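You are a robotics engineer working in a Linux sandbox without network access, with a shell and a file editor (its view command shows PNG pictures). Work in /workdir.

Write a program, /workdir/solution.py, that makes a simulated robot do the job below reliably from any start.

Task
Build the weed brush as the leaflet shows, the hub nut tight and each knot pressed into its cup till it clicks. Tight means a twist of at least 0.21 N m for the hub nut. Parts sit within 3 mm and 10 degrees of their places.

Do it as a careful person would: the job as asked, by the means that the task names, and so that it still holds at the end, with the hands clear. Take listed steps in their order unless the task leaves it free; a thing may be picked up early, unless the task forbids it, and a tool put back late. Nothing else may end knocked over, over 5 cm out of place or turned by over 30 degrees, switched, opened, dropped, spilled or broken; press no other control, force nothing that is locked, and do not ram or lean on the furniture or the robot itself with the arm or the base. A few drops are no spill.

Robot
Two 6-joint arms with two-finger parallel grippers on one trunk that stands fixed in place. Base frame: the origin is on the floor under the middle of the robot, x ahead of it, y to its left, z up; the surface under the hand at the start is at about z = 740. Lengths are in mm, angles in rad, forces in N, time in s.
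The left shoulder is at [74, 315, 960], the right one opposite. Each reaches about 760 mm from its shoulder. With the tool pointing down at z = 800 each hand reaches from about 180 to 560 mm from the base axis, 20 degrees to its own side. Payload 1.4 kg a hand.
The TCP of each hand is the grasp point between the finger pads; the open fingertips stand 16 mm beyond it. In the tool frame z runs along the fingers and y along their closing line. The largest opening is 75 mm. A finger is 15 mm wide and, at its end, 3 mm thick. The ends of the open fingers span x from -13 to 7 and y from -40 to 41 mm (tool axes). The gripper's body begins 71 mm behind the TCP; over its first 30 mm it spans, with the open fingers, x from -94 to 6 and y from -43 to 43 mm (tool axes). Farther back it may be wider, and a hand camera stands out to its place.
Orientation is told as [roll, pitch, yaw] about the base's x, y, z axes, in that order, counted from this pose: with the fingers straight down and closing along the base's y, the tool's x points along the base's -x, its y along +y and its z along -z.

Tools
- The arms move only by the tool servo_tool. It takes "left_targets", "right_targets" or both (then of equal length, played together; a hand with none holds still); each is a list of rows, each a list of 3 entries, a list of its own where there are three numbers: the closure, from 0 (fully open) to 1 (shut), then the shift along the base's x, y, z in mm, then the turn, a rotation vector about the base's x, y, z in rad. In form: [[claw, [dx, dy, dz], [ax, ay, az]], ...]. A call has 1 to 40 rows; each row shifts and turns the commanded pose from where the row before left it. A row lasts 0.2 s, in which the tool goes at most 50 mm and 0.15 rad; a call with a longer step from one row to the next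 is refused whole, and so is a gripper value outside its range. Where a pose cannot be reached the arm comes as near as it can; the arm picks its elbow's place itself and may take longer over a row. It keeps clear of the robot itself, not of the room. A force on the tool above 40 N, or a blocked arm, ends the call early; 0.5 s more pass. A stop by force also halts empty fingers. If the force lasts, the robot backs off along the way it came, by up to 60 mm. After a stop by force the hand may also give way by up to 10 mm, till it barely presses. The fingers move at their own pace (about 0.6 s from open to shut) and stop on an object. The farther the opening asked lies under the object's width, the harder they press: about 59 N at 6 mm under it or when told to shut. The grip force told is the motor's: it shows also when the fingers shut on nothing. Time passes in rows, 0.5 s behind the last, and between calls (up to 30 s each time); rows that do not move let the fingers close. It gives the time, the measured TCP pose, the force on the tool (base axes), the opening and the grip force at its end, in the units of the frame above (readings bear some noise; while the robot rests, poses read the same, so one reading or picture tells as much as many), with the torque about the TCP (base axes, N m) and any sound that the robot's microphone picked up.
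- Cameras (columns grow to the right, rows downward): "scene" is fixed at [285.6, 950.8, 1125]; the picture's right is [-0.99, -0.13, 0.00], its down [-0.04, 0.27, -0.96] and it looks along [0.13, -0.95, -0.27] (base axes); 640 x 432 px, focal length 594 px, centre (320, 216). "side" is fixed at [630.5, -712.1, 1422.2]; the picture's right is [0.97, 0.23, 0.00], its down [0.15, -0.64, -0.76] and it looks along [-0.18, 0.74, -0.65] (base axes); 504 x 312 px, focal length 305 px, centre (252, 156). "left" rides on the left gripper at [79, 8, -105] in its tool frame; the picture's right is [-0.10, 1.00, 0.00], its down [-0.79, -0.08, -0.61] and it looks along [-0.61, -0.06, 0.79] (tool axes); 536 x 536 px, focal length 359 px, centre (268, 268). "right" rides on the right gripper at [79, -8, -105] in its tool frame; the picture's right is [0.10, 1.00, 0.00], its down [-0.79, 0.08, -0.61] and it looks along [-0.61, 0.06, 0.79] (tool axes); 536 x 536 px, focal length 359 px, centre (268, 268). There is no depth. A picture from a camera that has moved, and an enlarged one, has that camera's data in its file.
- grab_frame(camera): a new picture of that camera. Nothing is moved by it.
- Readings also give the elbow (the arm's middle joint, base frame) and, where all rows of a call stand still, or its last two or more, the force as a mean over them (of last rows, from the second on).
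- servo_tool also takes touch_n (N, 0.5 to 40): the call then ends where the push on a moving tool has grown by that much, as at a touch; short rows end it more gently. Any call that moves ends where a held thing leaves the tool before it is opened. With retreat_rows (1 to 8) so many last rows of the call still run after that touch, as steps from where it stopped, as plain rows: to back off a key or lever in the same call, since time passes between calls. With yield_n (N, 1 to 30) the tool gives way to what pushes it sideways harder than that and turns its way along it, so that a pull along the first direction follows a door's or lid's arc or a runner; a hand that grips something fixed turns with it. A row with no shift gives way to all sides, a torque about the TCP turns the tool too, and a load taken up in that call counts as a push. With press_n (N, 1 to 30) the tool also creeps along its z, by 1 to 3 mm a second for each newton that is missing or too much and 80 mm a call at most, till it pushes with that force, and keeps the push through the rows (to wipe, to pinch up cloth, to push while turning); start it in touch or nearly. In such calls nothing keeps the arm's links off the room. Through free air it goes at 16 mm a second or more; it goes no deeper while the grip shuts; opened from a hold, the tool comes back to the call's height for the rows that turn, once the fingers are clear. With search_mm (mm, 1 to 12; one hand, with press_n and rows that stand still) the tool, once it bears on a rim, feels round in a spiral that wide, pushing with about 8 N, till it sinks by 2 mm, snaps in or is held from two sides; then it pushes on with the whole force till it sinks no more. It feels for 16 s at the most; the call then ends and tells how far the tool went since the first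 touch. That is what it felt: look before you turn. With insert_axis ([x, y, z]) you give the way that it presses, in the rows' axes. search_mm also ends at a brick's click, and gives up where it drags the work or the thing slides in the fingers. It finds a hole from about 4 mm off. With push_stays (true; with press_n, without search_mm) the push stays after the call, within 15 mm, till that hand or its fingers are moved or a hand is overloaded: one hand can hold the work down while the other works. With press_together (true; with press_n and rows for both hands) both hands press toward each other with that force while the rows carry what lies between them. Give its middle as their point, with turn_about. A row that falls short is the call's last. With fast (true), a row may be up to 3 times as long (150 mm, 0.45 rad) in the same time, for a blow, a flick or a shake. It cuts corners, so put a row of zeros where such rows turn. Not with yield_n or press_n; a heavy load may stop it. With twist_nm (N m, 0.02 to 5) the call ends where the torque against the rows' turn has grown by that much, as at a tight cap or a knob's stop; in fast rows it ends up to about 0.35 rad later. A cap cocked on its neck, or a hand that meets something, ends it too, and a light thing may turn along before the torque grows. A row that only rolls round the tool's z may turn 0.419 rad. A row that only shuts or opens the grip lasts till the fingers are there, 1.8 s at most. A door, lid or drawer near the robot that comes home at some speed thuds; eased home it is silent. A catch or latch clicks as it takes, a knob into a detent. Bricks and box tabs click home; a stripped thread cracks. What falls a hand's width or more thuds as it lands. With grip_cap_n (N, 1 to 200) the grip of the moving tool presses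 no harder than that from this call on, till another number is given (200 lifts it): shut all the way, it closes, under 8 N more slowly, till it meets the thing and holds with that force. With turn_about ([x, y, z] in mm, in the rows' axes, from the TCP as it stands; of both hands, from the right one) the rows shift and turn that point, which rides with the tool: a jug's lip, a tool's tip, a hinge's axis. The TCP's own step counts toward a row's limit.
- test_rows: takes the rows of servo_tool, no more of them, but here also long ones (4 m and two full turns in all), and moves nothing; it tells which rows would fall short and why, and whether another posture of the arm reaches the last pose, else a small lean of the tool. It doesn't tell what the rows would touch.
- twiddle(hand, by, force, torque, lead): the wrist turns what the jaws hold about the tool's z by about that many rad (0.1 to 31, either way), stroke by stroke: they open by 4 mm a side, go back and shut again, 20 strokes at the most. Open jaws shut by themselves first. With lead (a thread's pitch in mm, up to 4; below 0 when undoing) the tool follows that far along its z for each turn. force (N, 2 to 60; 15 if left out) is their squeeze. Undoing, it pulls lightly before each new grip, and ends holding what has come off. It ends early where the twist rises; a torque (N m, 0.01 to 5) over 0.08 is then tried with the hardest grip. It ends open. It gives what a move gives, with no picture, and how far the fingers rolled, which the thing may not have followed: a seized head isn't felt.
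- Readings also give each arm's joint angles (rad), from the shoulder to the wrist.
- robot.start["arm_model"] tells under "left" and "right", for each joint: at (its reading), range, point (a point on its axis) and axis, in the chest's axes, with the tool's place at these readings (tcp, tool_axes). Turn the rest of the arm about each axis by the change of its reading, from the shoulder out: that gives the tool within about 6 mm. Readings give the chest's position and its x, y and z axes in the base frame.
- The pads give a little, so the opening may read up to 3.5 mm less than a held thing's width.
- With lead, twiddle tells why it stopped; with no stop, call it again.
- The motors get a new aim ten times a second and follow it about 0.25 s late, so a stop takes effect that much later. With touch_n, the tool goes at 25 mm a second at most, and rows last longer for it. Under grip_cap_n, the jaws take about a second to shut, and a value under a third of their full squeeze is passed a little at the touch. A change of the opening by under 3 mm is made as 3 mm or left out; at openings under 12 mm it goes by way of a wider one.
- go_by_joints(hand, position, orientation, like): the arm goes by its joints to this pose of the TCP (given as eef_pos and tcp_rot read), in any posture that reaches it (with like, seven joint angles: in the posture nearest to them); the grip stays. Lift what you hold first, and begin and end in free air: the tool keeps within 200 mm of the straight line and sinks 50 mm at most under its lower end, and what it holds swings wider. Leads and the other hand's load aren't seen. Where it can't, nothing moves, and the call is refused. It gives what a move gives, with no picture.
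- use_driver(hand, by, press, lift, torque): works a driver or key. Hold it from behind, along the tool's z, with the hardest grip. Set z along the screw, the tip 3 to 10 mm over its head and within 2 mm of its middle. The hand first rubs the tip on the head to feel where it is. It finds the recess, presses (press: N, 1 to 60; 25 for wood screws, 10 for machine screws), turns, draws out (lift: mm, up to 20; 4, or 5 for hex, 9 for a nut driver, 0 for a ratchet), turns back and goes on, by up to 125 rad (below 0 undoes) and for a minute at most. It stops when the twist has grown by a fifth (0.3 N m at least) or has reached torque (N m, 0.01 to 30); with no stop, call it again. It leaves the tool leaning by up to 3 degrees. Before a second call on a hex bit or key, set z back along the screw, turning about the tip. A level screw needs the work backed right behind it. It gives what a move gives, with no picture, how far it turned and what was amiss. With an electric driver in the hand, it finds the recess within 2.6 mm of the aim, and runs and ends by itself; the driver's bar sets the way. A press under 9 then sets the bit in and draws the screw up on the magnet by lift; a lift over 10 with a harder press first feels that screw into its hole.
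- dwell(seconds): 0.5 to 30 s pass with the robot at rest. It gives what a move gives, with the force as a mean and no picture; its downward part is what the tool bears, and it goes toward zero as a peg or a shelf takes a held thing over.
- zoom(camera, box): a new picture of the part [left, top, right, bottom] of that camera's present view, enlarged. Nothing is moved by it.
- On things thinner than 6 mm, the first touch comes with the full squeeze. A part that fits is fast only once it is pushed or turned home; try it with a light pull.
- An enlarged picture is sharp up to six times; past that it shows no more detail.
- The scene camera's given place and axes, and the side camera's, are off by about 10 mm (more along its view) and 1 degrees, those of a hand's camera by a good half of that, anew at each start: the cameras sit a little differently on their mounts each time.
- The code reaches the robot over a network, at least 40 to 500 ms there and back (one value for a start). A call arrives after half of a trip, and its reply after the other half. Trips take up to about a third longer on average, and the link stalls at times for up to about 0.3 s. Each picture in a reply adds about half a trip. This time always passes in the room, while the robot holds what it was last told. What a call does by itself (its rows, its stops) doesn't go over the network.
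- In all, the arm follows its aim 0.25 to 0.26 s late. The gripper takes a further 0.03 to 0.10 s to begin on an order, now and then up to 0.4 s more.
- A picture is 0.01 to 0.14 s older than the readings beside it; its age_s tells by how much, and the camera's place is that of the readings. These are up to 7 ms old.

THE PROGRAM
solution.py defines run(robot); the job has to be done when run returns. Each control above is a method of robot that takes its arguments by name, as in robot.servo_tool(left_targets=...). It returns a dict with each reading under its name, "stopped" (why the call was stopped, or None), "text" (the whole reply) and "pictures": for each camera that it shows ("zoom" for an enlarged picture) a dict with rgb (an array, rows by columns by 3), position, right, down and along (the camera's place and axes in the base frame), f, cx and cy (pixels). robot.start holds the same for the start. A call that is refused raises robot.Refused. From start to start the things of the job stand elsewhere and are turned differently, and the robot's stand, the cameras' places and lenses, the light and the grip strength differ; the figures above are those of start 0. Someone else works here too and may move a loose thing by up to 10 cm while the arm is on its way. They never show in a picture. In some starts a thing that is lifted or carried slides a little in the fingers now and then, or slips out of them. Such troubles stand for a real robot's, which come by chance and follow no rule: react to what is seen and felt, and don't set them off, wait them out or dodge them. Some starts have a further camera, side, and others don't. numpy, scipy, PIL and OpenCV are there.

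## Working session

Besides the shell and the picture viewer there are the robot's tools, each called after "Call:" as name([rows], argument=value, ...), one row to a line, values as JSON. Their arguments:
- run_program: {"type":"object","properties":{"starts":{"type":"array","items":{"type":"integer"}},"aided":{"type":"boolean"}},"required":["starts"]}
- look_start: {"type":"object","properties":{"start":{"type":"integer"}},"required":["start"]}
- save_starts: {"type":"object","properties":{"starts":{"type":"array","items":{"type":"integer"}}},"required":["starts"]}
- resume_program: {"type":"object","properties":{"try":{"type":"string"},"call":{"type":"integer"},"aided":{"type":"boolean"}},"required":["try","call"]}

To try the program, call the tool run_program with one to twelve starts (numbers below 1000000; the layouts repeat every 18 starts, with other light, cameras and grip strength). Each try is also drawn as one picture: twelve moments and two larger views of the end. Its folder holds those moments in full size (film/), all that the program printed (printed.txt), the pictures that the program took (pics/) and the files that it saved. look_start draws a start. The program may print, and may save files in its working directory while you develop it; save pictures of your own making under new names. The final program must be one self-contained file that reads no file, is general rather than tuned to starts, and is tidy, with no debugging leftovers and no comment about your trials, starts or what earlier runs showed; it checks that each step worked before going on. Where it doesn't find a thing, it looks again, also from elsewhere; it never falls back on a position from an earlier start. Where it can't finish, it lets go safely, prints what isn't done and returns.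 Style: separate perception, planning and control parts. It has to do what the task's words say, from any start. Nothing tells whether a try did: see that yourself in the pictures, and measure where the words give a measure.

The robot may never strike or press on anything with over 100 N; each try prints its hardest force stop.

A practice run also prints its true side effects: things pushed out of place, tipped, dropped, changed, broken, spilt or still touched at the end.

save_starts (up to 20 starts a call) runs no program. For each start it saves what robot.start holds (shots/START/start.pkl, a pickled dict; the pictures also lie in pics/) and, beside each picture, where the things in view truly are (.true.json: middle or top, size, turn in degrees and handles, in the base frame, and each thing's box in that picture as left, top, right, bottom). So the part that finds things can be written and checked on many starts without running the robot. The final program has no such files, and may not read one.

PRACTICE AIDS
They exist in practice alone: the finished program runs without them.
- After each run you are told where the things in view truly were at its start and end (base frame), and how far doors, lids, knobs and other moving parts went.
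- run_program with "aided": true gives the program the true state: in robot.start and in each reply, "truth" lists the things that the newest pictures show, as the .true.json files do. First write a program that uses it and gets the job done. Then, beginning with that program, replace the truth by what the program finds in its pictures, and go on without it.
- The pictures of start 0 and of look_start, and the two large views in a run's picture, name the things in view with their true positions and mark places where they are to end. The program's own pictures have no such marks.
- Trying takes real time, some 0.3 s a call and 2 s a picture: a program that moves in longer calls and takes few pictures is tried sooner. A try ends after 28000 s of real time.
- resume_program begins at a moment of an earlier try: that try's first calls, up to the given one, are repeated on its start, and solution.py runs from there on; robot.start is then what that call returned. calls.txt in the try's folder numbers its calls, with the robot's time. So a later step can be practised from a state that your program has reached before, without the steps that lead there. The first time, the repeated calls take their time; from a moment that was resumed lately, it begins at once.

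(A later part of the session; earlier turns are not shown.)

```bash
cd /workdir; cat src/40_plan.py src/45_grips.py
```

```text
# ======================================================================================
# Planning: where to look from, how to grip, and what is in the way
# ======================================================================================

def rest_pose(model):
    """Where a hand waits, clear of the work and of the other hand."""
    heading = SIDE[model.hand] * 25 * DEG
    place = model.linkage.base + [240 * np.cos(heading), 240 * np.sin(heading), 20]
    return pose(leaning(heading), place)


def aimed_pose(model, target, distance, lean=0.0, roll=0.0, tip=0.0, sight=(-0.28, 0.0, 0.96)):
    """A tool pose that has a target at a distance from the camera, along a line of sight (tool axes)."""
    place = target
    for _ in range(6):
        rotation = leaning(model.heading_to(place), lean, roll, tip)
        tool = pose(rotation, target - rotation @ (distance * unit(sight) + model.mount[:3, 3]))
        place = tool[:3, 3] - rotation @ model.linkage.hand
    return tool


def calibration_poses(model, middle):
    """Varied views of the disc, the far ones first."""
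    side = SIDE[model.hand]
    wishes = [(400, 12, 0, 0), (340, 15, 50, -12), (310, 20, 95, -20), (320, 25, 40, 15),
              (300, 32, 0, 0), (300, 25, -45, -12), (320, 20, -95, 15), (250, 15, -15, 0)]
    poses = []
    for distance, lean, roll, tip in wishes:
        for extra in range(0, 30, 3):
            tool = aimed_pose(model, middle, distance, (lean + extra) * DEG, side * roll * DEG, side * tip * DEG)
            tool[2, 3] = max(tool[2, 3], BOARD_Z + 130)
            if model.slack(tool) > 8 * DEG:
                poses.append(tool)
                break
    return poses


def viewing_pose(model, target, distance, roll=0.0):
    """The steepest view of a target that the arm reaches, or None."""
    for lean in range(-15, 55, 3):
        tool = aimed_pose(model, target, distance, lean * DEG, roll)
        if model.slack(tool) > 6 * DEG:
            return tool
    return None


def survey_spots(hand, board, offset=(0, 0)):
    """Overlapping spots on a hand's half of the board, in the order of one sweep."""
    rows = [(-175, (350, 215, 70)), (-50, (100, 240, 380)), (75, (350, 215, 75))]
    return [carry(board, [x + offset[0], SIDE[hand] * (y + offset[1]), -CUP_TOP]) for x, columns in rows for y in columns]


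def side_glance(bench, model, tool, point, balls):
    """A tool pose that sees a point from another side than a given one does, or None."""
    for step in (22, -22, 14, -14):
        for axis in (0, 1):
            aside = nudged(backed(tool, 25), np.r_[step * DEG * tool[:3, axis], 0, 0, 0], point)
            if model.slack(aside) > 4 * DEG and min(room(bench, limb_balls(model, aside, balls))) > 15:
                return aside
    return None


# ---- the hand as a solid -------------------------------------------------------------

def finger_points():
    """Points on a finger's two faces, with y counted from its pad."""
    levels, back, inner, outer = [-70, -48, -14, 16], [-94, -56, -28, -5], [2, 2, 0.7, 0], [24, 23, 8.5, 3]
    points = []
    for z in (16, 11, 5, -2, -10, -19, -28, -38, -48, -59, -70):
        start = np.interp(z, levels, back)
        for x in np.linspace(start, 6, int(np.clip(2.6 - start / 11, 3, 6))):
            points += [[x, np.interp(z, levels, face), z] for face in (inner, outer)]
    return np.array(points)


FINGER_POINTS = finger_points()
TIP_CORNERS = np.array(list(itertools.product((-5.0, 6.0), (0.0, 3.0), [FINGER_TIP])))
# Balls (x, y, z, radius) that fill the gripper's body, its motor and the camera's bar.
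BODY_BALLS = np.array([[x, y, -86, 20] for x in np.linspace(-81, -7, 4) for y in (-30, 0, 30)]
                      + [[-44, 0, z, 35] for z in (-115, -140)] + [[x, 0, -123, 12] for x in (0, 20, 40, 60)])


def paired(points, opening):
    """Points of one finger, on both fingers at an opening."""
    points = points + [0, opening / 2, 0]
    return np.r_[points, points * [1, -1, 1]]


def hand_balls(model, opening):
    """The hand in its tool frame, as balls."""
    fingers = paired(FINGER_POINTS, opening)
    camera = carry(model.told_mount, list(itertools.product((-6, 6), (-6, 6), (-14, -26))))
    return np.r_[np.c_[fingers, np.zeros(len(fingers))], BODY_BALLS, np.c_[camera, np.full(8, 10.0)]]


def part_balls(part):
    points = np.r_[part.surface(), [part.foot]]
    return np.c_[points, np.zeros(len(points))]


def arm_balls(model, tools):
    """The forearm and the wrist at tool poses, as balls."""
    elbow, wrist, flange = model.linkage.joints_at(model.linkage.solve(tools))
    centres = np.stack([elbow + share * (wrist - elbow) for share in (0.25, 0.5, 0.75, 1)] + [flange], -2)
    return np.concatenate([centres, np.full(centres.shape[:-1] + (1,), 38.0)], -1)


def limb_balls(model, tools, balls):
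    return np.concatenate([placed(tools, balls), arm_balls(model, tools)], -2)


def gap_between(first, second):
    """The least distance between two sets of balls."""
    return (cdist(first[:, :3], second[:, :3]) - first[:, 3:] - second[:, 3]).min()


def gaps_to(bench, balls, but=(), floor=True):
    """For sets of balls: the least distance to what is fixed, to loose parts and to the surroundings; up to 25 mm."""
    centres, radii = balls[..., :3], balls[..., 3]
    fixed, loose = np.full((2,) + radii.shape, 25.0)
    low = centres[..., 2] - radii < BOARD_Z + 100
    if low.any():
        points, spare = centres[low], radii[low]
        standing = [part for part in bench.parts if part.fitted]
        fixed[low] = np.minimum(bench.support(points) if floor else bench.fixture(points),
                                bench.others(points, [part for part in standing if part not in but], 75)) - spare
        loose[low] = bench.others(points, [part for part in bench.parts if part not in [*but, *standing]], 75) - spare
    return [np.minimum(gap.min(-1), 25) for gap in (fixed, loose, bench.surroundings(centres) - radii - 4)]


def room(bench, balls, but=(), floor=True):
    """For sets of balls: the least distance to what does not give way, and to what does."""
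    fixed, loose, around = gaps_to(bench, balls, but, floor)
    return np.minimum(fixed, around), loose


def backed(tools, distance):
    """Tool poses drawn back along the fingers."""
    return shifted(tools, -distance * tools[..., :3, 2])


# ---- grips ---------------------------------------------------------------------------

@dataclass(frozen=True)
class Seat:
    """A place to hold a part by: its height over the foot, its width, and the spot on the pads that meets it."""
    height: float
    width: float
    pad: tuple


FERRULE = Seat(11.5, 14.0, (-1, 0, 9.5))
HEAD = Seat(52.0, 24.5, (0, 0, 7))
HUB_RIM = Seat(8.5, 44.0, (0, 0, 10))
NUT_HEAD = Seat(15.0, 30.0, (0, 0, 10))
LEANS = np.arange(5, 51, 5) * DEG
# The angles of grips on a knot that leave its other end free for the other hand.
SIDE_ON = {FERRULE: np.r_[np.arange(-160, -64, 5), np.arange(85, 161, 5)] * DEG,
           HEAD: np.r_[np.arange(-100, -29, 5), np.arange(50, 131, 5)] * DEG}
APPROACH = 65.0


@dataclass
class Grip:
    """A way for a hand to take a part. The angle is that between the part's axis and the way back along the fingers."""
    hand: str
    seat: Seat
    angle: float
    tool: np.ndarray
    opening: float
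    cost: float
    onward: callable = None    # the cost of what follows the grip, for tool poses and their angles


def grip_poses(part, seat, spins, angles):
    """Tool poses with the pads on a seat, spun about the part's axis and leant from it."""
    rotation = np.column_stack([*across(part.axis), part.axis]) @ leaning(spins, angles)
    return pose(rotation, part.at(seat.height) - rotation @ seat.pad)


def shortfall(value, wanted):
    return np.maximum(wanted - value, 0)


def posture_cost(model, tools):
    """How awkward tool poses are for an arm; infinite out of reach."""
    angles = model.rough_angles(tools)
    slack = model.linkage.slack(angles) / DEG
    cost = 0.02 * shortfall(slack, 10) ** 2 + (angles[..., 4] / (45 * DEG)) ** 2 + 0.4 * (angles[..., 5] / (90 * DEG)) ** 2
    return np.where(slack > 1.5, cost + (shortfall(angles[..., 2], 62 * DEG) / (12 * DEG)) ** 2, np.inf)


def crowding_cost(fixed, loose):
    """How tight a place is; infinite where the hand would hit something."""
    cost = 0.25 * shortfall(fixed, 5) ** 2 + 0.12 * shortfall(loose, 5) ** 2
    return np.where((fixed > 0.3) & (loose > -4), cost, np.inf)


def lifted_clear(bench, tools, seat, opening):
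    """How far tool poses must rise for the fingertips to clear the ground, shut, and nearly to clear it, open."""
    gaps = [bench.ground(placed(tools, np.c_[paired(TIP_CORNERS, width), np.zeros(8)])[..., :3]).min(-1) - wanted
            for width, wanted in ((seat.width, 0.8), (opening, -1.2))]
    return shortfall(np.minimum(*gaps), 0)


def bite(tools, part, seat):
    """How far the fingertips reach past a part's axis."""
    across_part = unit(np.cross(tools[:, :3, 1], part.axis))
    across_part *= np.sign((across_part * tools[:, :3, 2]).sum(1, keepdims=True))
    corners = placed(tools, np.c_[TIP_CORNERS, np.zeros(4)])[..., :3] - part.at(seat.height)
    return np.einsum("tcx,tx->tc", corners, across_part).max(1)


# Ways to straddle a part: the gaps to its two sides, and how much higher than usual.
STRADDLES = [(6, 6, 0), (4, 4, 0), (5, 5, 2.5), (2, 5, 0), (5, 2, 0), (2.5, 2.5, 0), (5, 5, 4.5), (2, 5, 2.5), (5, 2, 2.5),
             (0, 5, 0), (5, 0, 0), (0, 5, 2.5), (5, 0, 2.5)]


def ways_to_pick(bench, model, part, seat, angles, onward=None, near=None):
    """A hand's grips on a resting part, the best first. near is a tool pose to keep to."""
    spins, angles = (grid.ravel() for grid in np.meshgrid(np.arange(0, 360, 5) * DEG, angles))
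    tools = grip_poses(part, seat, spins, angles)
    cost = posture_cost(model, tools) + np.where(tools[:, 2, 2] < -0.4, 4 * tools[:, 2, 1] ** 2, np.inf)
    cost += sum(12.0 * (turn_between(tools, tool) < 30 * DEG) for tool in part.tried)
    if near is not None:
        turned = turn_between(tools, near) / DEG
        cost += np.where(turned < 33, (turned / 12) ** 2, np.inf)
    keep = np.isfinite(cost)
    tools, angles, cost = tools[keep], angles[keep], cost[keep]
    if onward and len(tools):
        cost = cost + onward(tools, angles)
    keep = np.argsort(cost)[:min(np.isfinite(cost).sum(), 400)]
    tools, angles, cost = tools[keep], angles[keep], cost[keep]
    lying, closing = abs(part.axis[2]) < 0.7, tools[:, :3, 1]
    upward = (UP - closing[:, 2:] * closing) / (1 - closing[:, 2:] ** 2)
    grips = []
    for first, second, higher in STRADDLES:
        opening = seat.width + first + second
        tried = shifted(tools, (first - second) / 2 * closing)
        rise = lifted_clear(bench, tried, seat, opening) + higher
        tried = shifted(tried, rise[:, None] * upward)
        depth = bite(tried, part, seat) if lying else 7 - rise
        base = cost + 0.12 * (6 - min(first, second)) ** 2 + np.where(depth > 2, 0.35 * shortfall(depth, 6) ** 2, np.inf)
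        keep = np.flatnonzero(base < min([grip.cost for grip in grips], default=np.inf))
        balls = hand_balls(model, opening)
        rough = base[keep] + crowding_cost(*room(bench, placed(tried[keep], balls), [part], floor=False))
        for index in keep[np.argsort(rough)[:min(np.isfinite(rough).sum(), 8)]]:
            total = base[index] + approach_cost(bench, model, part, tried[index], balls)
            if np.isfinite(total):
                grips.append(Grip(model.hand, seat, angles[index], tried[index], opening, float(total), onward))
    return sorted(grips, key=lambda grip: grip.cost)


def renewed_grip(bench, model, part, grip):
    """The best grip near a planned one on a part that has been seen anew, or None."""
    return next(iter(ways_to_pick(bench, model, part, grip.seat, [grip.angle], grip.onward, grip.tool)), None)


def approach_cost(bench, model, part, tool, balls):
    """How tight the hand's way to a grip is; infinite if it is barred."""
    way = np.array([backed(tool, distance) for distance in (0, 4, 9, 18, 30, 45, APPROACH)] + [shifted(tool, 16 * UP)])
    limb = limb_balls(model, way, balls)
    fixed, loose = room(bench, limb, [part], floor=False)
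    body = room(bench, limb[0, 2 * len(FINGER_POINTS):], [part])[0]
    return crowding_cost(min(fixed.min(), body), loose.min()) if np.isfinite(posture_cost(model, way).max()) else np.inf


def placing_costs(bench, model, tools, width, rise):
    """The cost of setting a part down at tool poses, from so far above, and of letting go."""
    cost = posture_cost(model, tools) + 0.5 * posture_cost(model, shifted(tools, rise * UP))
    keep = np.isfinite(cost)
    if keep.any():
        way = np.stack([tools[keep], backed(tools[keep], 25)])
        fixed, loose = room(bench, placed(way, hand_balls(model, width + 10)))
        cost[keep] += crowding_cost(fixed.min(0), loose.min(0) - 2)
    return cost


def lean_costs(bench, model, goal, seat):
    """For each of the leans, the cost of setting a part down at its goal with that grip."""
    spins, angles = np.meshgrid(np.arange(0, 360, 5) * DEG, LEANS)
    costs = placing_costs(bench, model, grip_poses(goal, seat, spins, angles), seat.width, 25)
    return costs.min(1) + ((LEANS - 15 * DEG) / (25 * DEG)) ** 2


def by_lean(costs):
    """The onward cost of grips from a table of the leans' costs."""
    return lambda _, angles: costs[np.searchsorted(LEANS, angles)]


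def aligning(held, goal, spins):
    """Tool poses that bring a part, given in the tool frame, to its goal, spun about the axis."""
    frames = [np.column_stack([first, np.cross(part.axis, first), part.axis]) for part in (goal, held)
              for first in [across(part.axis)[0] if held.corner is None else unit(part.corner)]]
    rotation = frames[0] @ about(2, spins) @ frames[1].T
    return pose(rotation, goal.foot - rotation @ held.foot)


def fitting_spins(held):
    return np.arange(0, 360, 3 if held.corner is None else 60) * DEG


def best_placing(bench, model, held, goal, width, rise, near=None):
    """The best tool pose for setting a held part down at its goal, or None. near is a pose to keep to."""
    tools = aligning(held, goal, fitting_spins(held))
    costs = placing_costs(bench, model, tools, width, rise)
    if near is not None:
        costs += (turn_between(tools, near) / (3 * DEG)) ** 2
    return tools[costs.argmin()] if np.isfinite(costs.min()) else None


def between_pads(part, seat):
    """A part's pose in the tool frame after the pads have centred it and turned it into their plane."""
    axis = unit(part.axis * [1, 0, 1])
    corner = None if part.corner is None else unit(part.corner - axis * (part.corner @ axis))
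    return replace(part, foot=part.at(seat.height) * [1, 0, 1] - seat.height * axis, axis=axis, corner=corner)


# ---- which knot goes where, by which hands --------------------------------------------

def other_hand(name):
    return HANDS[name == HANDS[0]]


@dataclass
class Errand:
    """A knot's way to a cup: the first grip, then the seats by which the hands take it from each other in turn."""
    knot: Part
    cup: int
    grip: Grip
    passes: tuple
    leans: np.ndarray    # the costs of the leans for the last hand
    cost: float


def seated_knot(bench, cup):
    return Part("knot", carry(bench.disc, CUPS[cup]) - CUP_DEPTH * UP, UP)


def errands_for(bench, models, knot, cup, leans, picks):
    """The ways to bring one knot to one cup; picks keeps the grips that do not depend on the cup."""
    for name, model in models.items():
        own, other = leans[name], leans[other_hand(name)]
        if knot.axis[2] > 0.5 and np.isfinite(own.min()):
            grips = ways_to_pick(bench, model, knot, HEAD, LEANS, by_lean(own))
            if grips:
                yield Errand(knot, cup, grips[0], (), own, grips[0].cost)
                continue
        for seat, passes, last in ((FERRULE, (HEAD,), other), (HEAD, (FERRULE, HEAD), own)):
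            if np.isfinite(last.min()):
                if (knot, name, seat) not in picks:
                    picks[knot, name, seat] = ways_to_pick(bench, model, knot, seat, pick_angles(knot, seat), end_on_cost)
                for grip in picks[knot, name, seat][:1]:
                    yield Errand(knot, cup, grip, passes, last, grip.cost + last.min() + 2.5 * len(passes) - 1.5)


def end_on_cost(_, angles):
    """How awkward it is to pass on a knot that points away from the hand."""
    return (shortfall(125 * DEG, abs(angles)) / (18 * DEG)) ** 2


def pick_angles(knot, seat):
    return LEANS if seat is HEAD and knot.axis[2] > 0.8 else SIDE_ON[seat]


def in_the_way(bench, cup):
    """The loose parts that stand in a cup or lie over it."""
    column = seated_knot(bench, cup).at(np.linspace(12, 80, 8))
    return [part for part in bench.parts if not part.fitted and part.distance(column).min() < 10]


def next_errand(bench, models, knots, cups):
    """The best errand to the hardest of some cups that can be served, or None."""
    leans = {cup: {name: lean_costs(bench, model, seated_knot(bench, cup), HEAD) for name, model in models.items()}
             for cup in cups}
    picks, best = {}, None
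    for cup in sorted(cups, key=lambda cup: -sum(min(costs.min(), 12) for costs in leans[cup].values())):
        for knot in (knot for knot in knots if in_the_way(bench, cup) in ([], [knot])):
            for errand in errands_for(bench, models, knot, cup, leans[cup], picks):
                errand.cost += 3 * knot.failures - 8 * (np.linalg.norm(knot.middle - bench.disc[:3, 3]) < DISC_RADIUS)
                if best is None or errand.cost < best.cost:
                    best = errand
        if best:
            return best
    return None
```

```bash
cd /workdir; cat src/50_moves.py src/60_control.py
```

```text
# ---- from hand to hand ---------------------------------------------------------------

@dataclass
class Handover:
    giver: np.ndarray    # tool pose
    grip: Grip           # the taker's


def sphere_points(count):
    """Directions spread evenly over a sphere."""
    z = np.linspace(-1, 1, count + 2)[1:-1]
    return ring(np.arange(count) * 137.508)[0] * np.sqrt(1 - z ** 2)[:, None] + z[:, None] * UP


def meeting_cost(taker, giver_balls, held, tool, opening):
    """How near two hands come, and how much the giver hides the knot; all is given in the giver's tool frame."""
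    balls = hand_balls(taker, opening)
    gap = min(gap_between(placed(shifted(backed(tool, taking), giving * UP), balls), giver_balls)
              for taking, giving in ((0, 0), (25, 0), (APPROACH, 0), (0, 20), (0, 50)))
    eye = carry(backed(tool, APPROACH), taker.told_mount[:3, 3])
    sight = eye + np.linspace(0, 0.85, 12)[:, None] * (held.middle - eye)
    hiding = shortfall(gap_between(np.c_[sight, np.zeros(12)], giver_balls), 12)
    return 0.02 * shortfall(gap, 20) ** 2 + 0.02 * hiding ** 2 + shortfall(tool[2, 2], 0) if gap > 8 else np.inf


def handovers(bench, giver, taker, held, width, seat, angles, angle_costs):
    """Where one hand may present a knot and how the other may take it by a seat, the best ways first."""
    count, opening = 24, seat.width + 20
    spins = np.arange(count) * 2 * np.pi / count
    giver_balls = hand_balls(giver, width + 12)
    takings = [(grip_poses(held, seat, spin, angles[index]), angles[index], angle_costs[index])
               for index in np.flatnonzero(np.isfinite(angle_costs)) for spin in spins]
    costs = np.array([cost + meeting_cost(taker, giver_balls, held, tool, opening) for tool, _, cost in takings])
    best_spins = np.argsort(costs.reshape(-1, count), axis=1)[:, [0, 2, 5, 9]]
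    chosen = [index for index in (best_spins + np.arange(0, len(costs), count)[:, None]).ravel() if np.isfinite(costs[index])]
    if not chosen:
        return
    turns = np.concatenate([aligning(held, Part("knot", -axis * held.length / 2, axis), spins) for axis in sphere_points(110)])
    places = np.array(list(itertools.product((330, 390, 450, 510), (-70, 0, 70), [BOARD_Z + 135])))
    aside = 4.0 * (bench.level(places) < BOARD_Z) + 0.5 * (np.linalg.norm(places[:, :2] - bench.disc[:2, 3], axis=1) < 130)
    presented = np.concatenate([shifted(turns, place) for place in places])
    own = posture_cost(giver, presented) + np.repeat(aside, len(turns)) + 2 * shortfall(-presented[:, 2, 2], 0.3)
    few = np.argsort(own)[:min(np.isfinite(own).sum(), 2000)]
    taken = presented[few][:, None] @ np.array([takings[index][0] for index in chosen])
    total = own[few, None] + costs[chosen] + posture_cost(taker, taken) + 2 * shortfall(-taken[..., 2, 2], 0.3)
    offered = set()
    for row, column in zip(*np.unravel_index(np.argsort(total, None)[:min(np.isfinite(total).sum(), 1500)], total.shape)):
        if column in offered:
            continue
        giving, taking = presented[few[row]], taken[row, column]
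        ways = [np.array([tool, backed(tool, APPROACH)]) for tool in (giving, taking)]
        limbs = [limb_balls(model, way, hand_balls(model, opening)) for model, way in zip((giver, taker), ways)]
        if (min(np.min(room(bench, limb)) for limb in limbs) > 12
                and all(model.slack(way).min() > 6 * DEG for model, way in zip((giver, taker), ways))
                and min(gap_between(arm_balls(giver, giving), limbs[1][0]),
                        gap_between(arm_balls(taker, taking), limbs[0][0])) > 22):
            offered.add(column)
            yield Handover(giving, Grip(taker.hand, seat, takings[chosen[column]][1], taking, opening, total[row, column]))


# ---- through the air -----------------------------------------------------------------

def curve(corners, count):
    """A Bezier curve of joint angles."""
    share = np.linspace(0, 1, count)[:, None]
    points = [np.tile(corner, (count, 1)) for corner in corners]
    while len(points) > 1:
        points = [(1 - share) * a + share * b for a, b in zip(points, points[1:])]
    return points[0]


def ways_out(model, angles):
    """Joint readings toward which a route may first leave a pose, from the least to the most roundabout."""
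    tool = model.true_tool(angles)
    shoulder, elbow = -np.eye(6)[1] * DEG, np.eye(6)[2] * DEG
    ways = [model.angles_for(aside) if model.slack(aside) > 0 else angles + lift * shoulder
            for aside, lift in ((shifted(tool, 55 * UP), 8), (shifted(tool, 110 * UP), 16), (shifted(backed(tool, 70), 50 * UP), 20))]
    return ways + [angles + 26 * shoulder, angles + 35 * shoulder + 22 * elbow]


def detours(model, start, end):
    """Corners for curves between two sets of joint readings: first the usual ones, then some by chance."""
    outs, ins, home = ways_out(model, start), ways_out(model, end), model.angles_for(rest_pose(model))
    yield []
    for first, last, count, middle in ((0, 0, 1, 0), (1, 1, 1, 0), (1, 1, 2, 0), (2, 2, 2, 0), (1, 2, 2, 0), (2, 1, 2, 0),
                                       (3, 3, 2, 0), (1, 1, 3, 0), (4, 4, 2, 0), (1, 1, 3, 2), (2, 2, 2, 3), (4, 4, 2, 3)):
        yield [outs[first]] * count + [home] * middle + [ins[last]] * count
    random = np.random.default_rng(0)
    for _ in range(100):
        yield [random.choice(ways + [angles]) + random.normal(0, 12 * DEG, 6) for ways, angles in ((outs, start), (ins, end))
               for _ in range(2)]


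def plan_route(bench, model, start, goal, balls, obstacle):
    """Joint readings on a clear way from those at the start to a tool pose, or None. obstacle is the other arm."""
    end = model.angles_for(goal)
    best, best_margin = None, -np.inf
    for count, detour in enumerate(detours(model, start, end)):
        path = curve([start] + detour + [end], 48)
        limbs = limb_balls(model, model.true_tool(path), balls)
        gaps = np.array([*gaps_to(bench, limbs), [gap_between(limb[::2], obstacle) - 10 for limb in limbs]])
        gone = np.r_[0, np.cumsum(np.linalg.norm(np.diff(limbs[..., :3], axis=0), axis=2).min(1))]
        wanted = np.minimum(np.minimum(gaps[:, :1] + 0.15 * gone, gaps[:, -1:] + 0.15 * (gone[-1] - gone)) - 2, 16)
        margin, slack = (gaps - wanted).min(), model.linkage.slack(path)
        if (margin > best_margin and (gaps > np.minimum(wanted, 6) - 2).all()
                and slack.min() > min(slack[0], slack[-1], DEG) - DEG):
            best, best_margin = path, margin
        if best_margin > (0 if count < 12 else -8):
            break
    return best


def ways_back(bench, model, tool, balls, obstacle):
    """Poses to which a hand can draw back in a straight line, the best first."""
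    back = -tool[:3, 2]
    steps = [length * unit(direction + aside) for length in (45, 25) for direction in (back, back + UP, UP)
             for aside in (np.zeros(3), *(0.5 * ring(np.arange(0, 360, 90))[0]))]
    ways = shifted(np.tile(tool, (len(steps), 6, 1, 1)), np.array(steps)[:, None] * np.linspace(0, 1, 6)[:, None])
    limbs = limb_balls(model, ways, balls)
    gaps = np.array([*gaps_to(bench, limbs), [[gap_between(limb[::2], obstacle) for limb in way] for way in limbs],
                     150 * model.slack(ways)])
    gaps = np.minimum(gaps, 15)
    score = gaps[..., -1].sum(0) + 4 * (gaps - np.minimum(gaps[..., :1], 3)).min(-1).clip(max=0).sum(0)
    return ways[np.argsort(-score - 3 * unit(steps) @ back), -1]


# ---- the hub and the nut ---------------------------------------------------------------

def seated_hub(bench):
    return Part("hub", bench.disc[:3, 3] - HUB_DEPTH * UP, UP, corner=bench.disc[:3, 0])


def nut_at(bench, height):
    """The nut on the spindle, at a height over its seat."""
    return Part("nut", seated_hub(bench).at(15 + height), UP)


def plan_carry(bench, models, part, goal, seat):
    """The best grip by which one hand can take a part and set it down at its goal, or None."""
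    def by_hexagon(model, tools, angles):
        goals = np.array([aligning(part.moved(inverse(tool)), goal, fitting_spins(part)) for tool in tools])
        return placing_costs(bench, model, goals, seat.width, 40).min(1) + ((angles - 15 * DEG) / (25 * DEG)) ** 2

    grips = []
    for model in models.values():
        onward = by_lean(lean_costs(bench, model, goal, seat)) if part.corner is None else functools.partial(by_hexagon, model)
        grips += ways_to_pick(bench, model, part, seat, LEANS, onward)
    return min(grips, key=lambda grip: grip.cost, default=None)


def plan_shift(bench, models, part, seat):
    """The best grip by which a hand can take an upright part at all, or None."""
    grips = [grip for model in models.values() for grip in ways_to_pick(bench, model, part, seat, np.r_[-LEANS[4::-1], LEANS])]
    return min(grips, key=lambda grip: grip.cost, default=None)


def longest_stroke(bench, model, tools):
    """The longest run of usable poses among some that go once round the nut, clockwise."""
    angles = model.rough_angles(tools)
    usable = np.isfinite(placing_costs(bench, model, tools, NUT_HEAD.width + 6, 5)) & (model.slack(tools) > 6 * DEG)
    usable &= (angles[:, 2] > 45 * DEG) & (abs(angles[:, 4]) < 50 * DEG)
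    order = np.roll(np.arange(len(tools)), -usable.argmin())
    runs = [list(run) for good, run in itertools.groupby(order, usable.__getitem__) if good]
    return tools[max(runs, key=len, default=[])]


STROKE_STEP = 3 * DEG
CLOCKWISE = -STROKE_STEP * np.arange(120)


def plan_strokes(bench, models):
    """The hand that turns the nut farthest in one stroke, and its poses along that stroke at the nut's seat."""
    strokes = [(name, longest_stroke(bench, model, grip_poses(nut_at(bench, 0), NUT_HEAD, CLOCKWISE, lean)), lean)
               for name, model in models.items() for lean in LEANS[:9]]
    return max(strokes, key=lambda stroke: len(stroke[1]) - 0.4 * stroke[2] / DEG)[:2]


def places_to_lay(bench, part):
    """Resting poses that are free for a part that has to be put down, the roomiest first."""
    spots = level_spots(bench, 30.0)
    spots = spots[(spots[:, 2] >= BOARD_Z) & (np.linalg.norm(spots - bench.disc[:3, 3], axis=1) > DISC_RADIUS + 35)]
    spots = spots[np.ptp(bench.level(spots[:, None] + 36 * ring(np.arange(0, 360, 45))[0]), axis=1) < 1]
    if part.shape == "knot":
        holes = bench.marks[len(CUPS):] - RACK_THICKNESS * UP
        feet = np.r_[holes, np.repeat(spots, 8, axis=0)]
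        axes = np.r_[np.tile(UP, (len(holes), 1)), np.tile(ring(np.arange(0, 360, 45))[0], (len(spots), 1))]
        feet = feet - 30 * axes * [1, 1, 0]
    else:
        feet, axes = spots, np.tile(UP, (len(spots), 1))
    places = [replace(part, foot=foot, axis=axis, corner=None) for foot, axis in zip(*settled(bench, part.shape, feet, axes))]
    spare = np.array([bench.others(place.at(np.linspace(0, part.length, 4)), reach=45).min() for place in places])
    return [places[index] for index in np.argsort(-spare, kind="stable") if spare[index] > 30]


def plan_laying(bench, model, held, width):
    """The best tool pose for putting a held part down on a free spot, or None."""
    held = replace(held, corner=None)
    best, least = None, np.inf
    for count, place in enumerate(places_to_lay(bench, held)):
        tools = shifted(aligning(held, place, fitting_spins(held)), 2 * UP)
        costs = placing_costs(bench, model, tools, width, 35) + 0.01 * count + 0.01 * shortfall(place.foot[0], 360)
        if costs.min() < least:
            best, least = tools[costs.argmin()], costs.min()
        if least < 0.01 * count:
            break
    return best


def watching_pose(bench, model, point, limb, other_eye):
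    """A pose from which a hand sees a point past the other arm, and from another side than that arm's camera; or None."""
    best, least = None, np.inf
    for roll, distance, lean, tip in itertools.product((0, 50, -50), (290, 350), range(5, 50, 10), (0, 14, -14, 28, -28)):
        if roll and best is not None:
            break
        tool = aimed_pose(model, point, distance, lean * DEG, roll * DEG, tip * DEG)
        sight = unit(carry(tool, model.mount[:3, 3]) - point)
        line = point + np.outer(np.arange(20, 220, 10), sight)
        free = min(bench.others(line).min(), gap_between(np.c_[line, np.zeros(len(line))], limb))
        own = limb_balls(model, tool, hand_balls(model, FULL_OPENING))
        gap = min(gap_between(own, limb), 2 * min(room(bench, own)) + 20)
        cost = (0.3 * posture_cost(model, tool) + 8 * (unit(sight[:2]) @ unit((other_eye - point)[:2])) ** 2
                + ((sight[2] - 0.7) / 0.2) ** 2 + 0.04 * shortfall(free, 14) ** 2 + 0.002 * shortfall(gap, 70) ** 2)
        if gap > 35 and cost < least:
            best, least = tool, cost
    return best

# ======================================================================================
# Control: moving the hands and taking pictures
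# ======================================================================================

STILL = [0.0, 0.0, 0.0]
ROW_TIME = 0.2
FRICTION_LAG = np.array([0.17, 0.33, 0.21, 0.15, 0.03, 0.18]) * DEG
STIFFNESS = np.array([80.0, 80.0, 80.0, 14.0, 10.0, 10.0])     # of the joints, in N m a rad


class Trouble(Exception):
    """A step that did not work out."""


class Rig:
    """The robot, its latest readings and its two hands."""

    def __init__(self, robot):
        self.robot, self.reply = robot, robot.start
        self.hands = {name: Hand(self, name) for name in HANDS}

    def servo(self, rows, **options):
        """Plays rows, given by hand name, in as many calls as they need; tells why they were stopped, if they were."""
        length = max(len(part) for part in rows.values())
        for first in range(0, length, 40):
            targets = {name + "_targets": (part + [[part[-1][0], STILL, STILL]] * (length - len(part)))[first:first + 40]
                       for name, part in rows.items()}
            try:
                self.reply = self.robot.servo_tool(**targets, **options)
            except self.robot.Refused as refusal:
                raise Trouble(f"a move was refused: {refusal}") from refusal
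            for name, hand in self.hands.items():
                hand.model.note(told_tool(self.reply, name))
            if "out of reach" in self.reply["text"]:
                return "it cannot go as far"
            if self.reply["stopped"]:
                return self.reply["stopped"]
        return None


class Hand:
    """One arm, commanded in true poses, and what it holds."""

    def __init__(self, rig, name):
        self.rig, self.name = rig, name
        self.model = ArmModel(name, rig.reply)
        self.finder = View(rig.reply["pictures"][name], self.model, FULL_OPENING)
        self.closure = 0.0
        self.lag = np.zeros(6)
        self.strain = np.zeros(6)    # by which the joints' aims lie beyond what the hand bears on
        self.held = None     # a part, in the tool frame
        self.seat = None
        self.lost = None     # the part that last left the fingers, where it did so

    def reading(self, key):
        return self.rig.reply[f"{self.name}_{key}"]

    @property
    def angles(self):
        return self.model.angles_at(told_tool(self.rig.reply, self.name))

    @property
    def tool(self):
        return self.model.true_tool(self.angles)

    @property
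    def opening(self):
        return self.reading("grip_width")

    @property
    def part(self):
        """The held part in the base frame."""
        return self.held.moved(self.tool)

    @property
    def balls(self):
        own = hand_balls(self.model, max(self.opening, FULL_OPENING * (1 - self.closure)))
        return np.r_[part_balls(self.held), own] if self.held else own

    @property
    def limb(self):
        return limb_balls(self.model, self.tool, self.balls)

    def off(self, goal):
        """How far the TCP is from a pose."""
        return np.linalg.norm(goal[:3, 3] - self.tool[:3, 3])

    # ---- moves

    def play(self, rows, may_stop=None, **options):
        """Plays rows and checks that nothing went amiss; tells whether they were stopped for a reason that may be."""
        stopped = self.rig.servo({self.name: rows}, **options)
        if self.held and self.held.shape == "knot" and "snap" in self.rig.reply["text"]:
            self.held.fitted = True
        if self.held and not self.held.fitted and self.opening < self.seat.width - 10:
            self.lost, self.held = self.part, None
            raise Trouble(f"the {self.lost.name} slipped out of the {self.name} hand")
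        if stopped and not (may_stop and may_stop in stopped):
            raise Trouble(f"the {self.name} hand was stopped: {stopped}")
        return bool(stopped)

    def still(self, count):
        return [[self.closure, STILL, STILL]] * count

    def led(self, path):
        """A path with each joint aimed ahead by as much as friction makes it trail."""
        lags = [self.lag]
        for step in np.diff(path, axis=0):
            lags.append(np.clip(lags[-1] + step, -FRICTION_LAG, FRICTION_LAG))
        self.lag = lags[-1]
        return path + lags

    def rows(self, path, speed=1.0):
        """Eased rows along a fine path of joint readings that begins where the arm is."""
        linkage = self.model.linkage
        poses = linkage.forward(path)
        shifts = np.linalg.norm(np.diff(poses[:, :3, 3], axis=0), axis=1)
        effort = np.max([shifts / 42, turn_between(poses[1:], poses[:-1]) / 0.135,
                         np.abs(np.diff(path, axis=0)).max(1) / (9 * DEG)], axis=0)
        effort = np.r_[0, np.cumsum(effort / speed + 1e-6)]
        for count in itertools.count(int(np.ceil(effort[-1]))):
            pace = np.minimum(np.minimum(0.5 * (1 + np.arange(count)), 0.3 * (count - np.arange(count))), 1)
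            if pace.sum() >= effort[-1]:
                break
        stops = np.r_[0, np.cumsum(pace)] * effort[-1] / pace.sum()
        poses = linkage.forward(self.led(np.stack([np.interp(stops, effort, joint) for joint in path.T], 1)))
        return self.rows_through(poses)

    def rows_through(self, poses):
        return [[self.closure, (b[:3, 3] - a[:3, 3]).tolist(), turn_vector(b[:3, :3] @ a[:3, :3].T).tolist()]
                for a, b in zip(poses, poses[1:])]

    def may_pass(self, *goals):
        """Whether the robot would let the hand go through true poses."""
        path = [self.angles, *(self.model.angles_for(goal) for goal in goals)]
        rows = self.rows_through(self.model.linkage.forward(np.array(path)))
        return "short" not in self.rig.robot.test_rows(**{self.name + "_targets": rows})["text"]

    def strain_for(self, path, push):
        """By how much the joints' aims must lie beyond readings for the held part's foot to push straight down."""
        step = 1e-3
        tools = self.model.linkage.forward(path[:, None] + self.model.offset + step * np.eye(7, 6))
        heights = tools[..., 2, :] @ np.r_[self.held.foot, 1]
        return push * (heights[:, 6:] - heights[:, :6]) / step / 1000 / STIFFNESS

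    def follow(self, path, speed=1.0, rest=0, push=None, **options):
        """Moves along a path of joint readings: through the air, or with a push on what the held part meets."""
        aims = path + self.strain_for(path, push) if push else path
        aims = np.r_[np.linspace(self.angles + self.strain, aims[0], 12), aims]
        self.strain = np.zeros(6)
        stopped = self.play(self.rows(aims, speed) + self.still(rest), **options)
        if push is not None and not stopped:
            self.strain = aims[-1] - self.angles
        return stopped

    def bear(self, tool, push, speed=0.3):
        """Aims at a pose, and beyond it by as much as makes the held part push down with a force."""
        self.follow(self.model.angles_for(tool[None]), speed, rest=2, push=push, may_stop="blocked")

    def swing_path(self, *goals):
        """Joint readings along straight runs in joint space through true poses."""
        corners = [self.angles] + [self.model.angles_for(goal) for goal in goals]
        return np.concatenate([np.linspace(a, b, 25) for a, b in zip(corners, corners[1:])])

    def swing(self, *goals, **options):
        return self.follow(self.swing_path(*goals), **options)

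    def trace(self, tools, **options):
        """Moves along closely spaced true poses that begin about where the tool is."""
        path = self.model.angles_for(tools)
        return self.follow(path + (self.angles - path[0]) * np.linspace(1, 0, len(path))[:, None], **options)

    def line(self, *goals, **options):
        """Moves the TCP along straight lines through true poses."""
        corners = [self.tool, *goals]
        return self.trace(np.concatenate([poses_between(a, b, 25) for a, b in zip(corners, corners[1:])]), **options)

    # ---- the fingers

    def set_opening(self, width):
        """The opening that the next rows ask for."""
        self.closure = float(np.clip(1 - width / FULL_OPENING, 0, 1))

    def grip(self, width):
        self.set_opening(width)
        self.play(self.still(2))

    def take(self, part, seat):
        """Shuts the fingers on a part; tells whether they hold it by that seat."""
        self.grip(0)
        if not -4 < self.opening - seat.width < 1.5:
            return False
        self.held, self.seat = between_pads(part.moved(inverse(self.tool)), seat), seat
        return True

    def release(self, spare=10):
        """Takes any push off and opens the fingers; gives the part where they leave it."""
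        if self.strain.any():
            self.follow(self.angles[None], speed=0.4, rest=1)
        part, self.held = self.part, None
        self.grip(self.seat.width + spare)
        return part

    # ---- the camera

    def look(self):
        picture = self.rig.robot.grab_frame(camera=self.name)["pictures"][self.name]
        return View(picture, self.model, self.opening)

    def look_closely(self, points, margin):
        """An enlarged picture that holds points, with a margin in mm round them."""
        view = self.finder
        view.place(self.tool @ self.model.mount)
        points = np.reshape(points, (-1, 3))
        pixels = view.project(points)
        spare = margin * max(view.scale_at(point) for point in points)
        half = np.clip(np.ptp(pixels, axis=0).max() / 2 + spare, view.size[0] / 12, view.size[0] / 2)
        middle = np.clip((pixels.min(0) + pixels.max(0)) / 2, half, view.size - half)
        box = [int(round(edge)) for edge in np.r_[middle - half, middle + half]]
        return View(self.rig.robot.zoom(camera=self.name, box=box)["pictures"]["zoom"], self.model, self.opening)
```

```bash
cd /workdir; cat src/80_job.py
```

```text
# ======================================================================================
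# The job: picking up, handing over and setting down
# ======================================================================================

class Handler(Scout):
    """Moves parts from the bench to their places, and tidies up after a mishap."""

    def __init__(self, robot):
        super().__init__(robot)
        self.missed = []         # where parts went missing

    def inspect(self, hand, part, grip):
        """Goes before a grip and looks at the part from close by; gives the grip as it must now be."""
        start = backed(grip.tool, APPROACH)
        hand.set_opening(grip.seat.width + 22)
        stands = [start]
        if part.shape != "knot" or part.failures:
            stands.insert(0, side_glance(self.bench, hand.model, start, part.middle, hand.balls))
        views, listed = [], replace(part)
        for stand in (stand for stand in stands if stand is not None):
            self.reach(hand, stand, rest=4)
            views.append(hand.look_closely(part.middle, 70))
        review(self.bench, views, spots_near(self.bench, listed.middle, 45))
        if part not in self.bench.parts:
            self.missed.append(listed.middle)
            raise Trouble(f"the {listed.name} is no longer where it was")
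        if part.colour != listed.colour:
            raise Trouble(f"a closer look shows a {part.name}")
        grip = renewed_grip(self.bench, hand.model, part, grip)
        if grip is None:
            raise Trouble(f"the {part.name} cannot be taken as planned")
        return grip

    def slide_round(self, hand, tool):
        """Slides the open fingers to a grip; the last steps are short, so that they end well."""
        hand.line(backed(tool, 45), backed(tool, 28), speed=0.5)
        hand.line(backed(tool, 18), speed=0.25)
        hand.line(tool, speed=0.25)
        if hand.off(tool) > 2:
            hand.line(tool)

    def close_in(self, hand, part, grip):
        """Shuts the fingers round a part; backs away if they do not get it."""
        hand.set_opening(grip.opening)
        self.slide_round(hand, grip.tool)
        if hand.off(grip.tool) > 4 or not hand.take(part, grip.seat):
            hand.grip(grip.opening)
            hand.line(backed(grip.tool, APPROACH), speed=0.6)
            return False
        return True

    def pick(self, part, grip):
        """Takes a part from the bench; gives the hand that holds it."""
        hand = self.hands[grip.hand]
        try:
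            if not self.close_in(hand, part, self.inspect(hand, part, grip)):
                raise Trouble(f"the {hand.name} hand did not get hold of the {part.name}")
        except Trouble:
            part.failures, part.tried = part.failures + 1, (*part.tried, grip.tool)
            raise
        self.bench.parts.remove(part)
        hand.line(shifted(hand.tool, 17 * UP), speed=0.4)
        return hand

    def sight_held(self, holder, views):
        """Corrects a held part's pose by pictures from the hands."""
        guess, hiding = holder.part, gripper_bodies(holder.tool, holder.opening, 2)
        cues = [Cues(view, guess.middle).behind([] if view.model is holder.model else hiding) for view in views]
        fit, clearness = seen_in_hand(guess, holder.seat.height, cues)
        if clearness > 0.3:
            holder.held = fit.moved(inverse(holder.tool))

    def hand_over(self, giver, seat, leans):
        """The other hand takes a held knot by a seat; leans are the costs of its leans for a grip by the head."""
        taker = self.partner(giver)
        angles = LEANS if seat is HEAD else SIDE_ON[seat][::4]
        costs = leans if seat is HEAD else abs(np.cos(angles))
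        plans = handovers(self.bench, giver.model, taker.model, giver.held, giver.opening, seat, angles, costs)
        for plan in itertools.islice(plans, 6):
            self.reach(giver, plan.giver)
            if taker.may_pass(*(backed(plan.grip.tool, distance) for distance in (APPROACH, 30, 0, -5))):
                break
        else:
            raise Trouble("the hands find no way to meet")
        taker.set_opening(plan.grip.opening)
        self.move(taker, backed(plan.grip.tool, APPROACH), rest=4)
        for _ in range(2):
            self.sight_held(giver, [taker.look_closely(giver.part.surface(61), 15)])
            tools = grip_poses(giver.part, seat, np.arange(360) * DEG, plan.grip.angle)
            if self.close_in(taker, giver.part, replace(plan.grip, tool=tools[turn_between(tools, plan.grip.tool).argmin()])):
                giver.release(12)
                giver.line(backed(giver.tool, APPROACH))
                return taker
        raise Trouble(f"the {taker.name} hand did not get hold of the {giver.held.name}")

    def placing(self, hand, goal, hover, near=None):
        tool = best_placing(self.bench, hand.model, hand.held, goal, hand.opening, hover, near)
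        if tool is None:
            raise Trouble(f"the {hand.name} hand cannot bring the {hand.held.name} to its place")
        return tool

    def post_watcher(self, hand, point):
        """Sets the other hand where its camera sees a point from another side."""
        watcher = self.partner(hand)
        tool = watching_pose(self.bench, watcher.model, point, hand.limb, carry(hand.tool, hand.model.mount[:3, 3]))
        if tool is None:
            raise Trouble(f"the {watcher.name} hand finds no place to watch from")
        watcher.set_opening(FULL_OPENING)
        self.move(watcher, tool, rest=4)

    def aim(self, hand, goal):
        """Looks at the held part and the disc from two sides; gives the goal as the pictures show it."""
        points = [hand.part.foot, hand.part.at(goal.length), goal.at(CUP_DEPTH)]
        own, other = (viewer.look_closely(points, 30 if goal.shape == "knot" else 65) for viewer in (hand, self.partner(hand)))
        hiding = [hand.part.surface(61), *gripper_bodies(hand.tool, hand.opening, 2)]
        motion = disc_motion(own, self.bench, hiding, 7)
        if motion is not None:
            self.bench.move_disc(motion)
            goal = goal.moved(motion)
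        motion = disc_motion(other, self.bench, hiding, 7)
        if motion is not None:
            other.place(inverse(motion) @ other.camera)
        self.sight_held(hand, [own, other])
        return goal

    def height_over(self, hand, goal):
        return hand.part.foot[2] - goal.foot[2]

    def enter(self, hand, goal, depth, hover):
        """Lowers the held part into its place, which it enters at a depth over its goal; gives the goal and its tool pose."""
        self.reach(hand, shifted(self.placing(hand, goal, hover), hover * UP))
        self.post_watcher(hand, goal.at(depth + 8))
        for twist in (0, 0, 0, 4, -4, 8, -8, 0):
            goal = self.aim(hand, goal)
            twisted = goal.moved(nudged(np.eye(4), np.r_[twist * DEG * UP, 0, 0, 0], goal.foot))
            tool = self.placing(hand, twisted, hover, hand.tool)
            if turn_between(tool, hand.tool) > 9 * DEG:
                self.move(hand, shifted(tool, hover * UP), rest=4)
                continue
            hand.line(shifted(tool, (hover - 9) * UP), speed=0.25, rest=1)
            hand.bear(shifted(tool, (depth - 6) * UP), 0, speed=0.15)
            if self.height_over(hand, goal) > depth - 3:
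                hand.bear(shifted(tool, (depth - 3) * UP), 3, speed=0.15)
            if self.height_over(hand, goal) < depth - 3:
                return goal, tool
            hand.line(shifted(hand.tool, 4 * UP), shifted(tool, hover * UP), speed=0.3, rest=3)
        raise Trouble(f"the {hand.held.name} does not go into its place")

    def let_go(self, hand, place=None):
        """Opens the fingers and backs away; a place is where the part is known to be."""
        part = hand.release()
        self.bench.parts.append(replace(part, foot=place.foot, axis=place.axis) if place else part)
        hand.line(backed(hand.tool, 45), speed=0.6, may_stop="as far")

    # ---- after a mishap

    def lay_down(self, hand):
        """Puts a held part on a free spot of the board."""
        tool = plan_laying(self.bench, hand.model, hand.held, hand.opening)
        if tool is None:
            raise Trouble(f"there is no free spot for the {hand.held.name}")
        hand.held = replace(hand.held, failures=hand.held.failures + 1, tried=())
        self.reach(hand, shifted(tool, 35 * UP))
        hand.line(shifted(tool, 14 * UP), speed=0.4)
        hand.bear(shifted(tool, -5 * UP), 0, speed=0.2)
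        self.let_go(hand)

    def tidy_up(self):
        """Gets both hands empty and clear, and looks for the parts that went missing."""
        hands = sorted(self.hands.values(), key=lambda hand: hand.held is not None)
        if hands[0].held:
            hands[0].release()
        for hand in hands:
            if hand.held and hand.held.fitted:
                self.let_go(hand)
            if hand.lost:
                self.missed.append(hand.lost.middle)
                hand.lost = None
                hand.grip(hand.seat.width + 10)
            self.draw_back(hand)
        if hands[1].held:
            self.lay_down(hands[1])
        while self.missed:
            self.look_about(self.missed.pop())


# ======================================================================================
# The job: the steps of the leaflet
# ======================================================================================

FULL_THREAD = 2 * np.pi * THREAD_LENGTH / THREAD_PITCH
TIGHT = 0.21             # N m
AWKWARD = 14.0           # the cost of a grip from which on a part is rather moved to a better spot first


class Job(Handler):
    def __init__(self, robot):
        super().__init__(robot)
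        self.nut_turn = 0.0

    def carry_to(self, goal, seat, depth, hover):
        """Takes the hub or the nut to the spindle."""
        if any(part.fitted for part in self.bench.listed(goal.shape)):
            return
        part = self.find(goal.shape)[0]
        grip = plan_carry(self.bench, self.models, part, goal, seat)
        if grip is None or grip.cost > AWKWARD:
            shift = plan_shift(self.bench, self.models, part, seat)
            if shift and (grip is None or shift.cost < grip.cost - AWKWARD / 2):
                self.lay_down(self.pick(part, shift))
                part = self.find(goal.shape)[0]
                grip = plan_carry(self.bench, self.models, part, goal, seat)
        if grip is None:
            raise Trouble(f"no hand can bring the {part.name} to its place")
        hand = self.pick(part, grip)
        goal, tool = self.enter(hand, goal, depth, hover)
        hand.bear(tool, 4)
        felt = self.height_over(hand, goal)
        self.aim(hand, goal)
        if felt > 3 or self.height_over(hand, goal) > 5:
            raise Trouble(f"the {part.name} is not down in its place")
        hand.held.fitted = True
        self.let_go(hand, goal)

    def fit_hub(self):
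        self.carry_to(seated_hub(self.bench), HUB_RIM, HEXAGON_HEIGHT, 47)

    def set_nut(self):
        self.carry_to(nut_at(self.bench, THREAD_LENGTH), NUT_HEAD, NUT_DEPTH, 27)

    def regrip_nut(self, hand, stroke):
        """Takes the nut anew at the beginning of a stroke; gives the stroke at the nut's present height."""
        height = np.clip(THREAD_LENGTH * (1 - self.nut_turn / FULL_THREAD), 0, THREAD_LENGTH)
        stroke = shifted(stroke, height * UP)
        if hand.held:
            self.bench.parts.append(hand.release(16))
            hand.trace(stroke[max(turn_between(stroke, hand.tool).argmin(), 1)::-1])
        else:
            hand.set_opening(NUT_HEAD.width + 16)
            self.reach(hand, backed(stroke[0], APPROACH))
            self.slide_round(hand, stroke[0])
        nut, = self.bench.listed("nut")
        nut.foot, nut.axis = nut_at(self.bench, height).foot, UP
        taken = hand.take(nut, NUT_HEAD)
        if taken or hand.opening < NUT_HEAD.width - 8:
            self.bench.parts.remove(nut)
        if not taken:
            hand.grip(NUT_HEAD.width + 16)
            raise Trouble("the fingers miss the nut")
        return stroke

    def turn_nut(self, hand, stroke, sense):
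        """One stroke, clockwise for a sense of 1; tells whether the twist cut it short.

        A light push lets the thread take; a firmer one near the seat keeps the disc from turning along.
        """
        stroke = self.regrip_nut(hand, stroke[::sense])
        share = self.nut_turn / FULL_THREAD
        push = None if sense < 0 or 0.15 < share < 0.85 else 2 if share < 0.5 else 6
        if push:
            hand.bear(hand.tool, push, speed=0.6)
        stopped = hand.trace(stroke, push=push, twist_nm=0.15 if sense > 0 else 0.6, may_stop="torque")
        self.nut_turn += sense * STROKE_STEP * turn_between(stroke, hand.tool).argmin()
        return stopped

    def pull_tight(self, hand, stroke):
        """Aims the seated nut ever again a little beyond where it stands; gives the twist that it has borne twice."""
        self.regrip_nut(hand, stroke)
        start, foot = hand.tool, hand.part.foot
        hand.bear(start, 8, speed=0.6)
        twists = [0.0, 0.0]
        while len(twists) < 12 and sorted(twists)[-2] < TIGHT + 0.14:
            angle = turn_vector(hand.tool[:3, :3] @ start[:3, :3].T)[2] - 5 * DEG
            hand.follow(hand.model.angles_for(nudged(start, np.r_[angle * UP, 0, 0, 0], foot)[None]), rest=3, push=8)
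            twists.append(hand.reading("moment")[2])
        return sorted(twists)[-2]

    def tighten_nut(self):
        self.set_nut()
        name, stroke = plan_strokes(self.bench, self.models)
        hand, stops = self.hands[name], 0
        if len(stroke) < 20:
            raise Trouble("no hand can turn the nut")
        while self.nut_turn < 1.6 * FULL_THREAD and stops < 3:
            stops = stops + 1 if self.turn_nut(hand, stroke, 1) else 0
            if stops and self.nut_turn > 0.7 * FULL_THREAD and self.pull_tight(hand, stroke) > TIGHT + 0.07:
                self.let_go(hand, nut_at(self.bench, 0))
                return
        if stops and self.nut_turn > 0.7 * FULL_THREAD:
            raise Trouble("the nut does not get tight")
        for _ in range(int(self.nut_turn / (STROKE_STEP * len(stroke))) + 2 if stops else 0):
            self.turn_nut(hand, stroke, -1)
        self.nut_turn = 0.0
        raise Trouble("the nut runs askew" if stops else "the nut does not take the thread")

    def press_home(self, hand, goal, tool):
        """Pushes a knot that stands in its cup ever harder till it clicks; a light pull tells if a click went unheard."""
        for push in (5, 17, 20, 23, 26):
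            hand.bear(shifted(tool, UP), push, speed=0.5)
            if hand.held.fitted:
                break
        else:
            hand.bear(tool, -4)
            if self.height_over(hand, goal) > 6:
                raise Trouble(f"the {hand.held.name} does not click")
            hand.held.fitted = True
        self.let_go(hand, goal)

    def fit_knot(self, colour, number):
        """Brings the count of pressed-in knots of a colour up to a number."""
        cups = self.bench.free_cups(colour)
        if CUP_COLOURS.count(colour) - len(cups) >= number:
            return
        errand = next_errand(self.bench, self.models, self.find("knot", colour), cups)
        if errand is None:
            raise Trouble(f"no hand can bring a {colour} knot to a cup")
        holder = self.pick(errand.knot, errand.grip)
        for seat in errand.passes:
            holder = self.hand_over(holder, seat, errand.leans)
        self.press_home(holder, *self.enter(holder, seated_knot(self.bench, errand.cup), CUP_DEPTH, 29))

    def steps(self):
        """What is to be done, in the leaflet's order."""
        return [("put the drive hub on", self.fit_hub), ("put the hub nut on", self.set_nut),
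                ("tighten the hub nut", self.tighten_nut),
                ("look at the disc", self.check_disc)] + [
            (f"press in {colour} knot {number}", functools.partial(self.fit_knot, colour, number))
            for colour in COLOURS for number in range(1, 7)]

    def persist(self, step):
        """Tries a step till it works, tidying up and looking anew in between; tells whether it did."""
        for attempt in range(9):
            try:
                self.tidy_up()
                if attempt:
                    self.check_disc()
                if attempt % 3 == 2:
                    self.survey()
                step()
                return True
            except Trouble as trouble:
                print(f"Trouble: {trouble}.")
        return False

    def leave(self):
        """Puts down what is held and takes the hands away."""
        self.missed.clear()
        for action in (self.tidy_up, *(functools.partial(self.send_home, hand) for hand in self.hands.values())):
            try:
                action()
            except Trouble as trouble:
                print(f"Trouble: {trouble}.")


def run(robot):
    job = Job(robot)
    try:
        job.prepare()
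    except Trouble as trouble:
        print(f"Nothing is done: {trouble}.")
        return
    steps = job.steps()
    while steps and job.persist(steps[0][1]):
        del steps[0]
    job.leave()
    print("Not done: " + ", ".join(name for name, _ in steps) + "." if steps else "The weed brush is built.")
```

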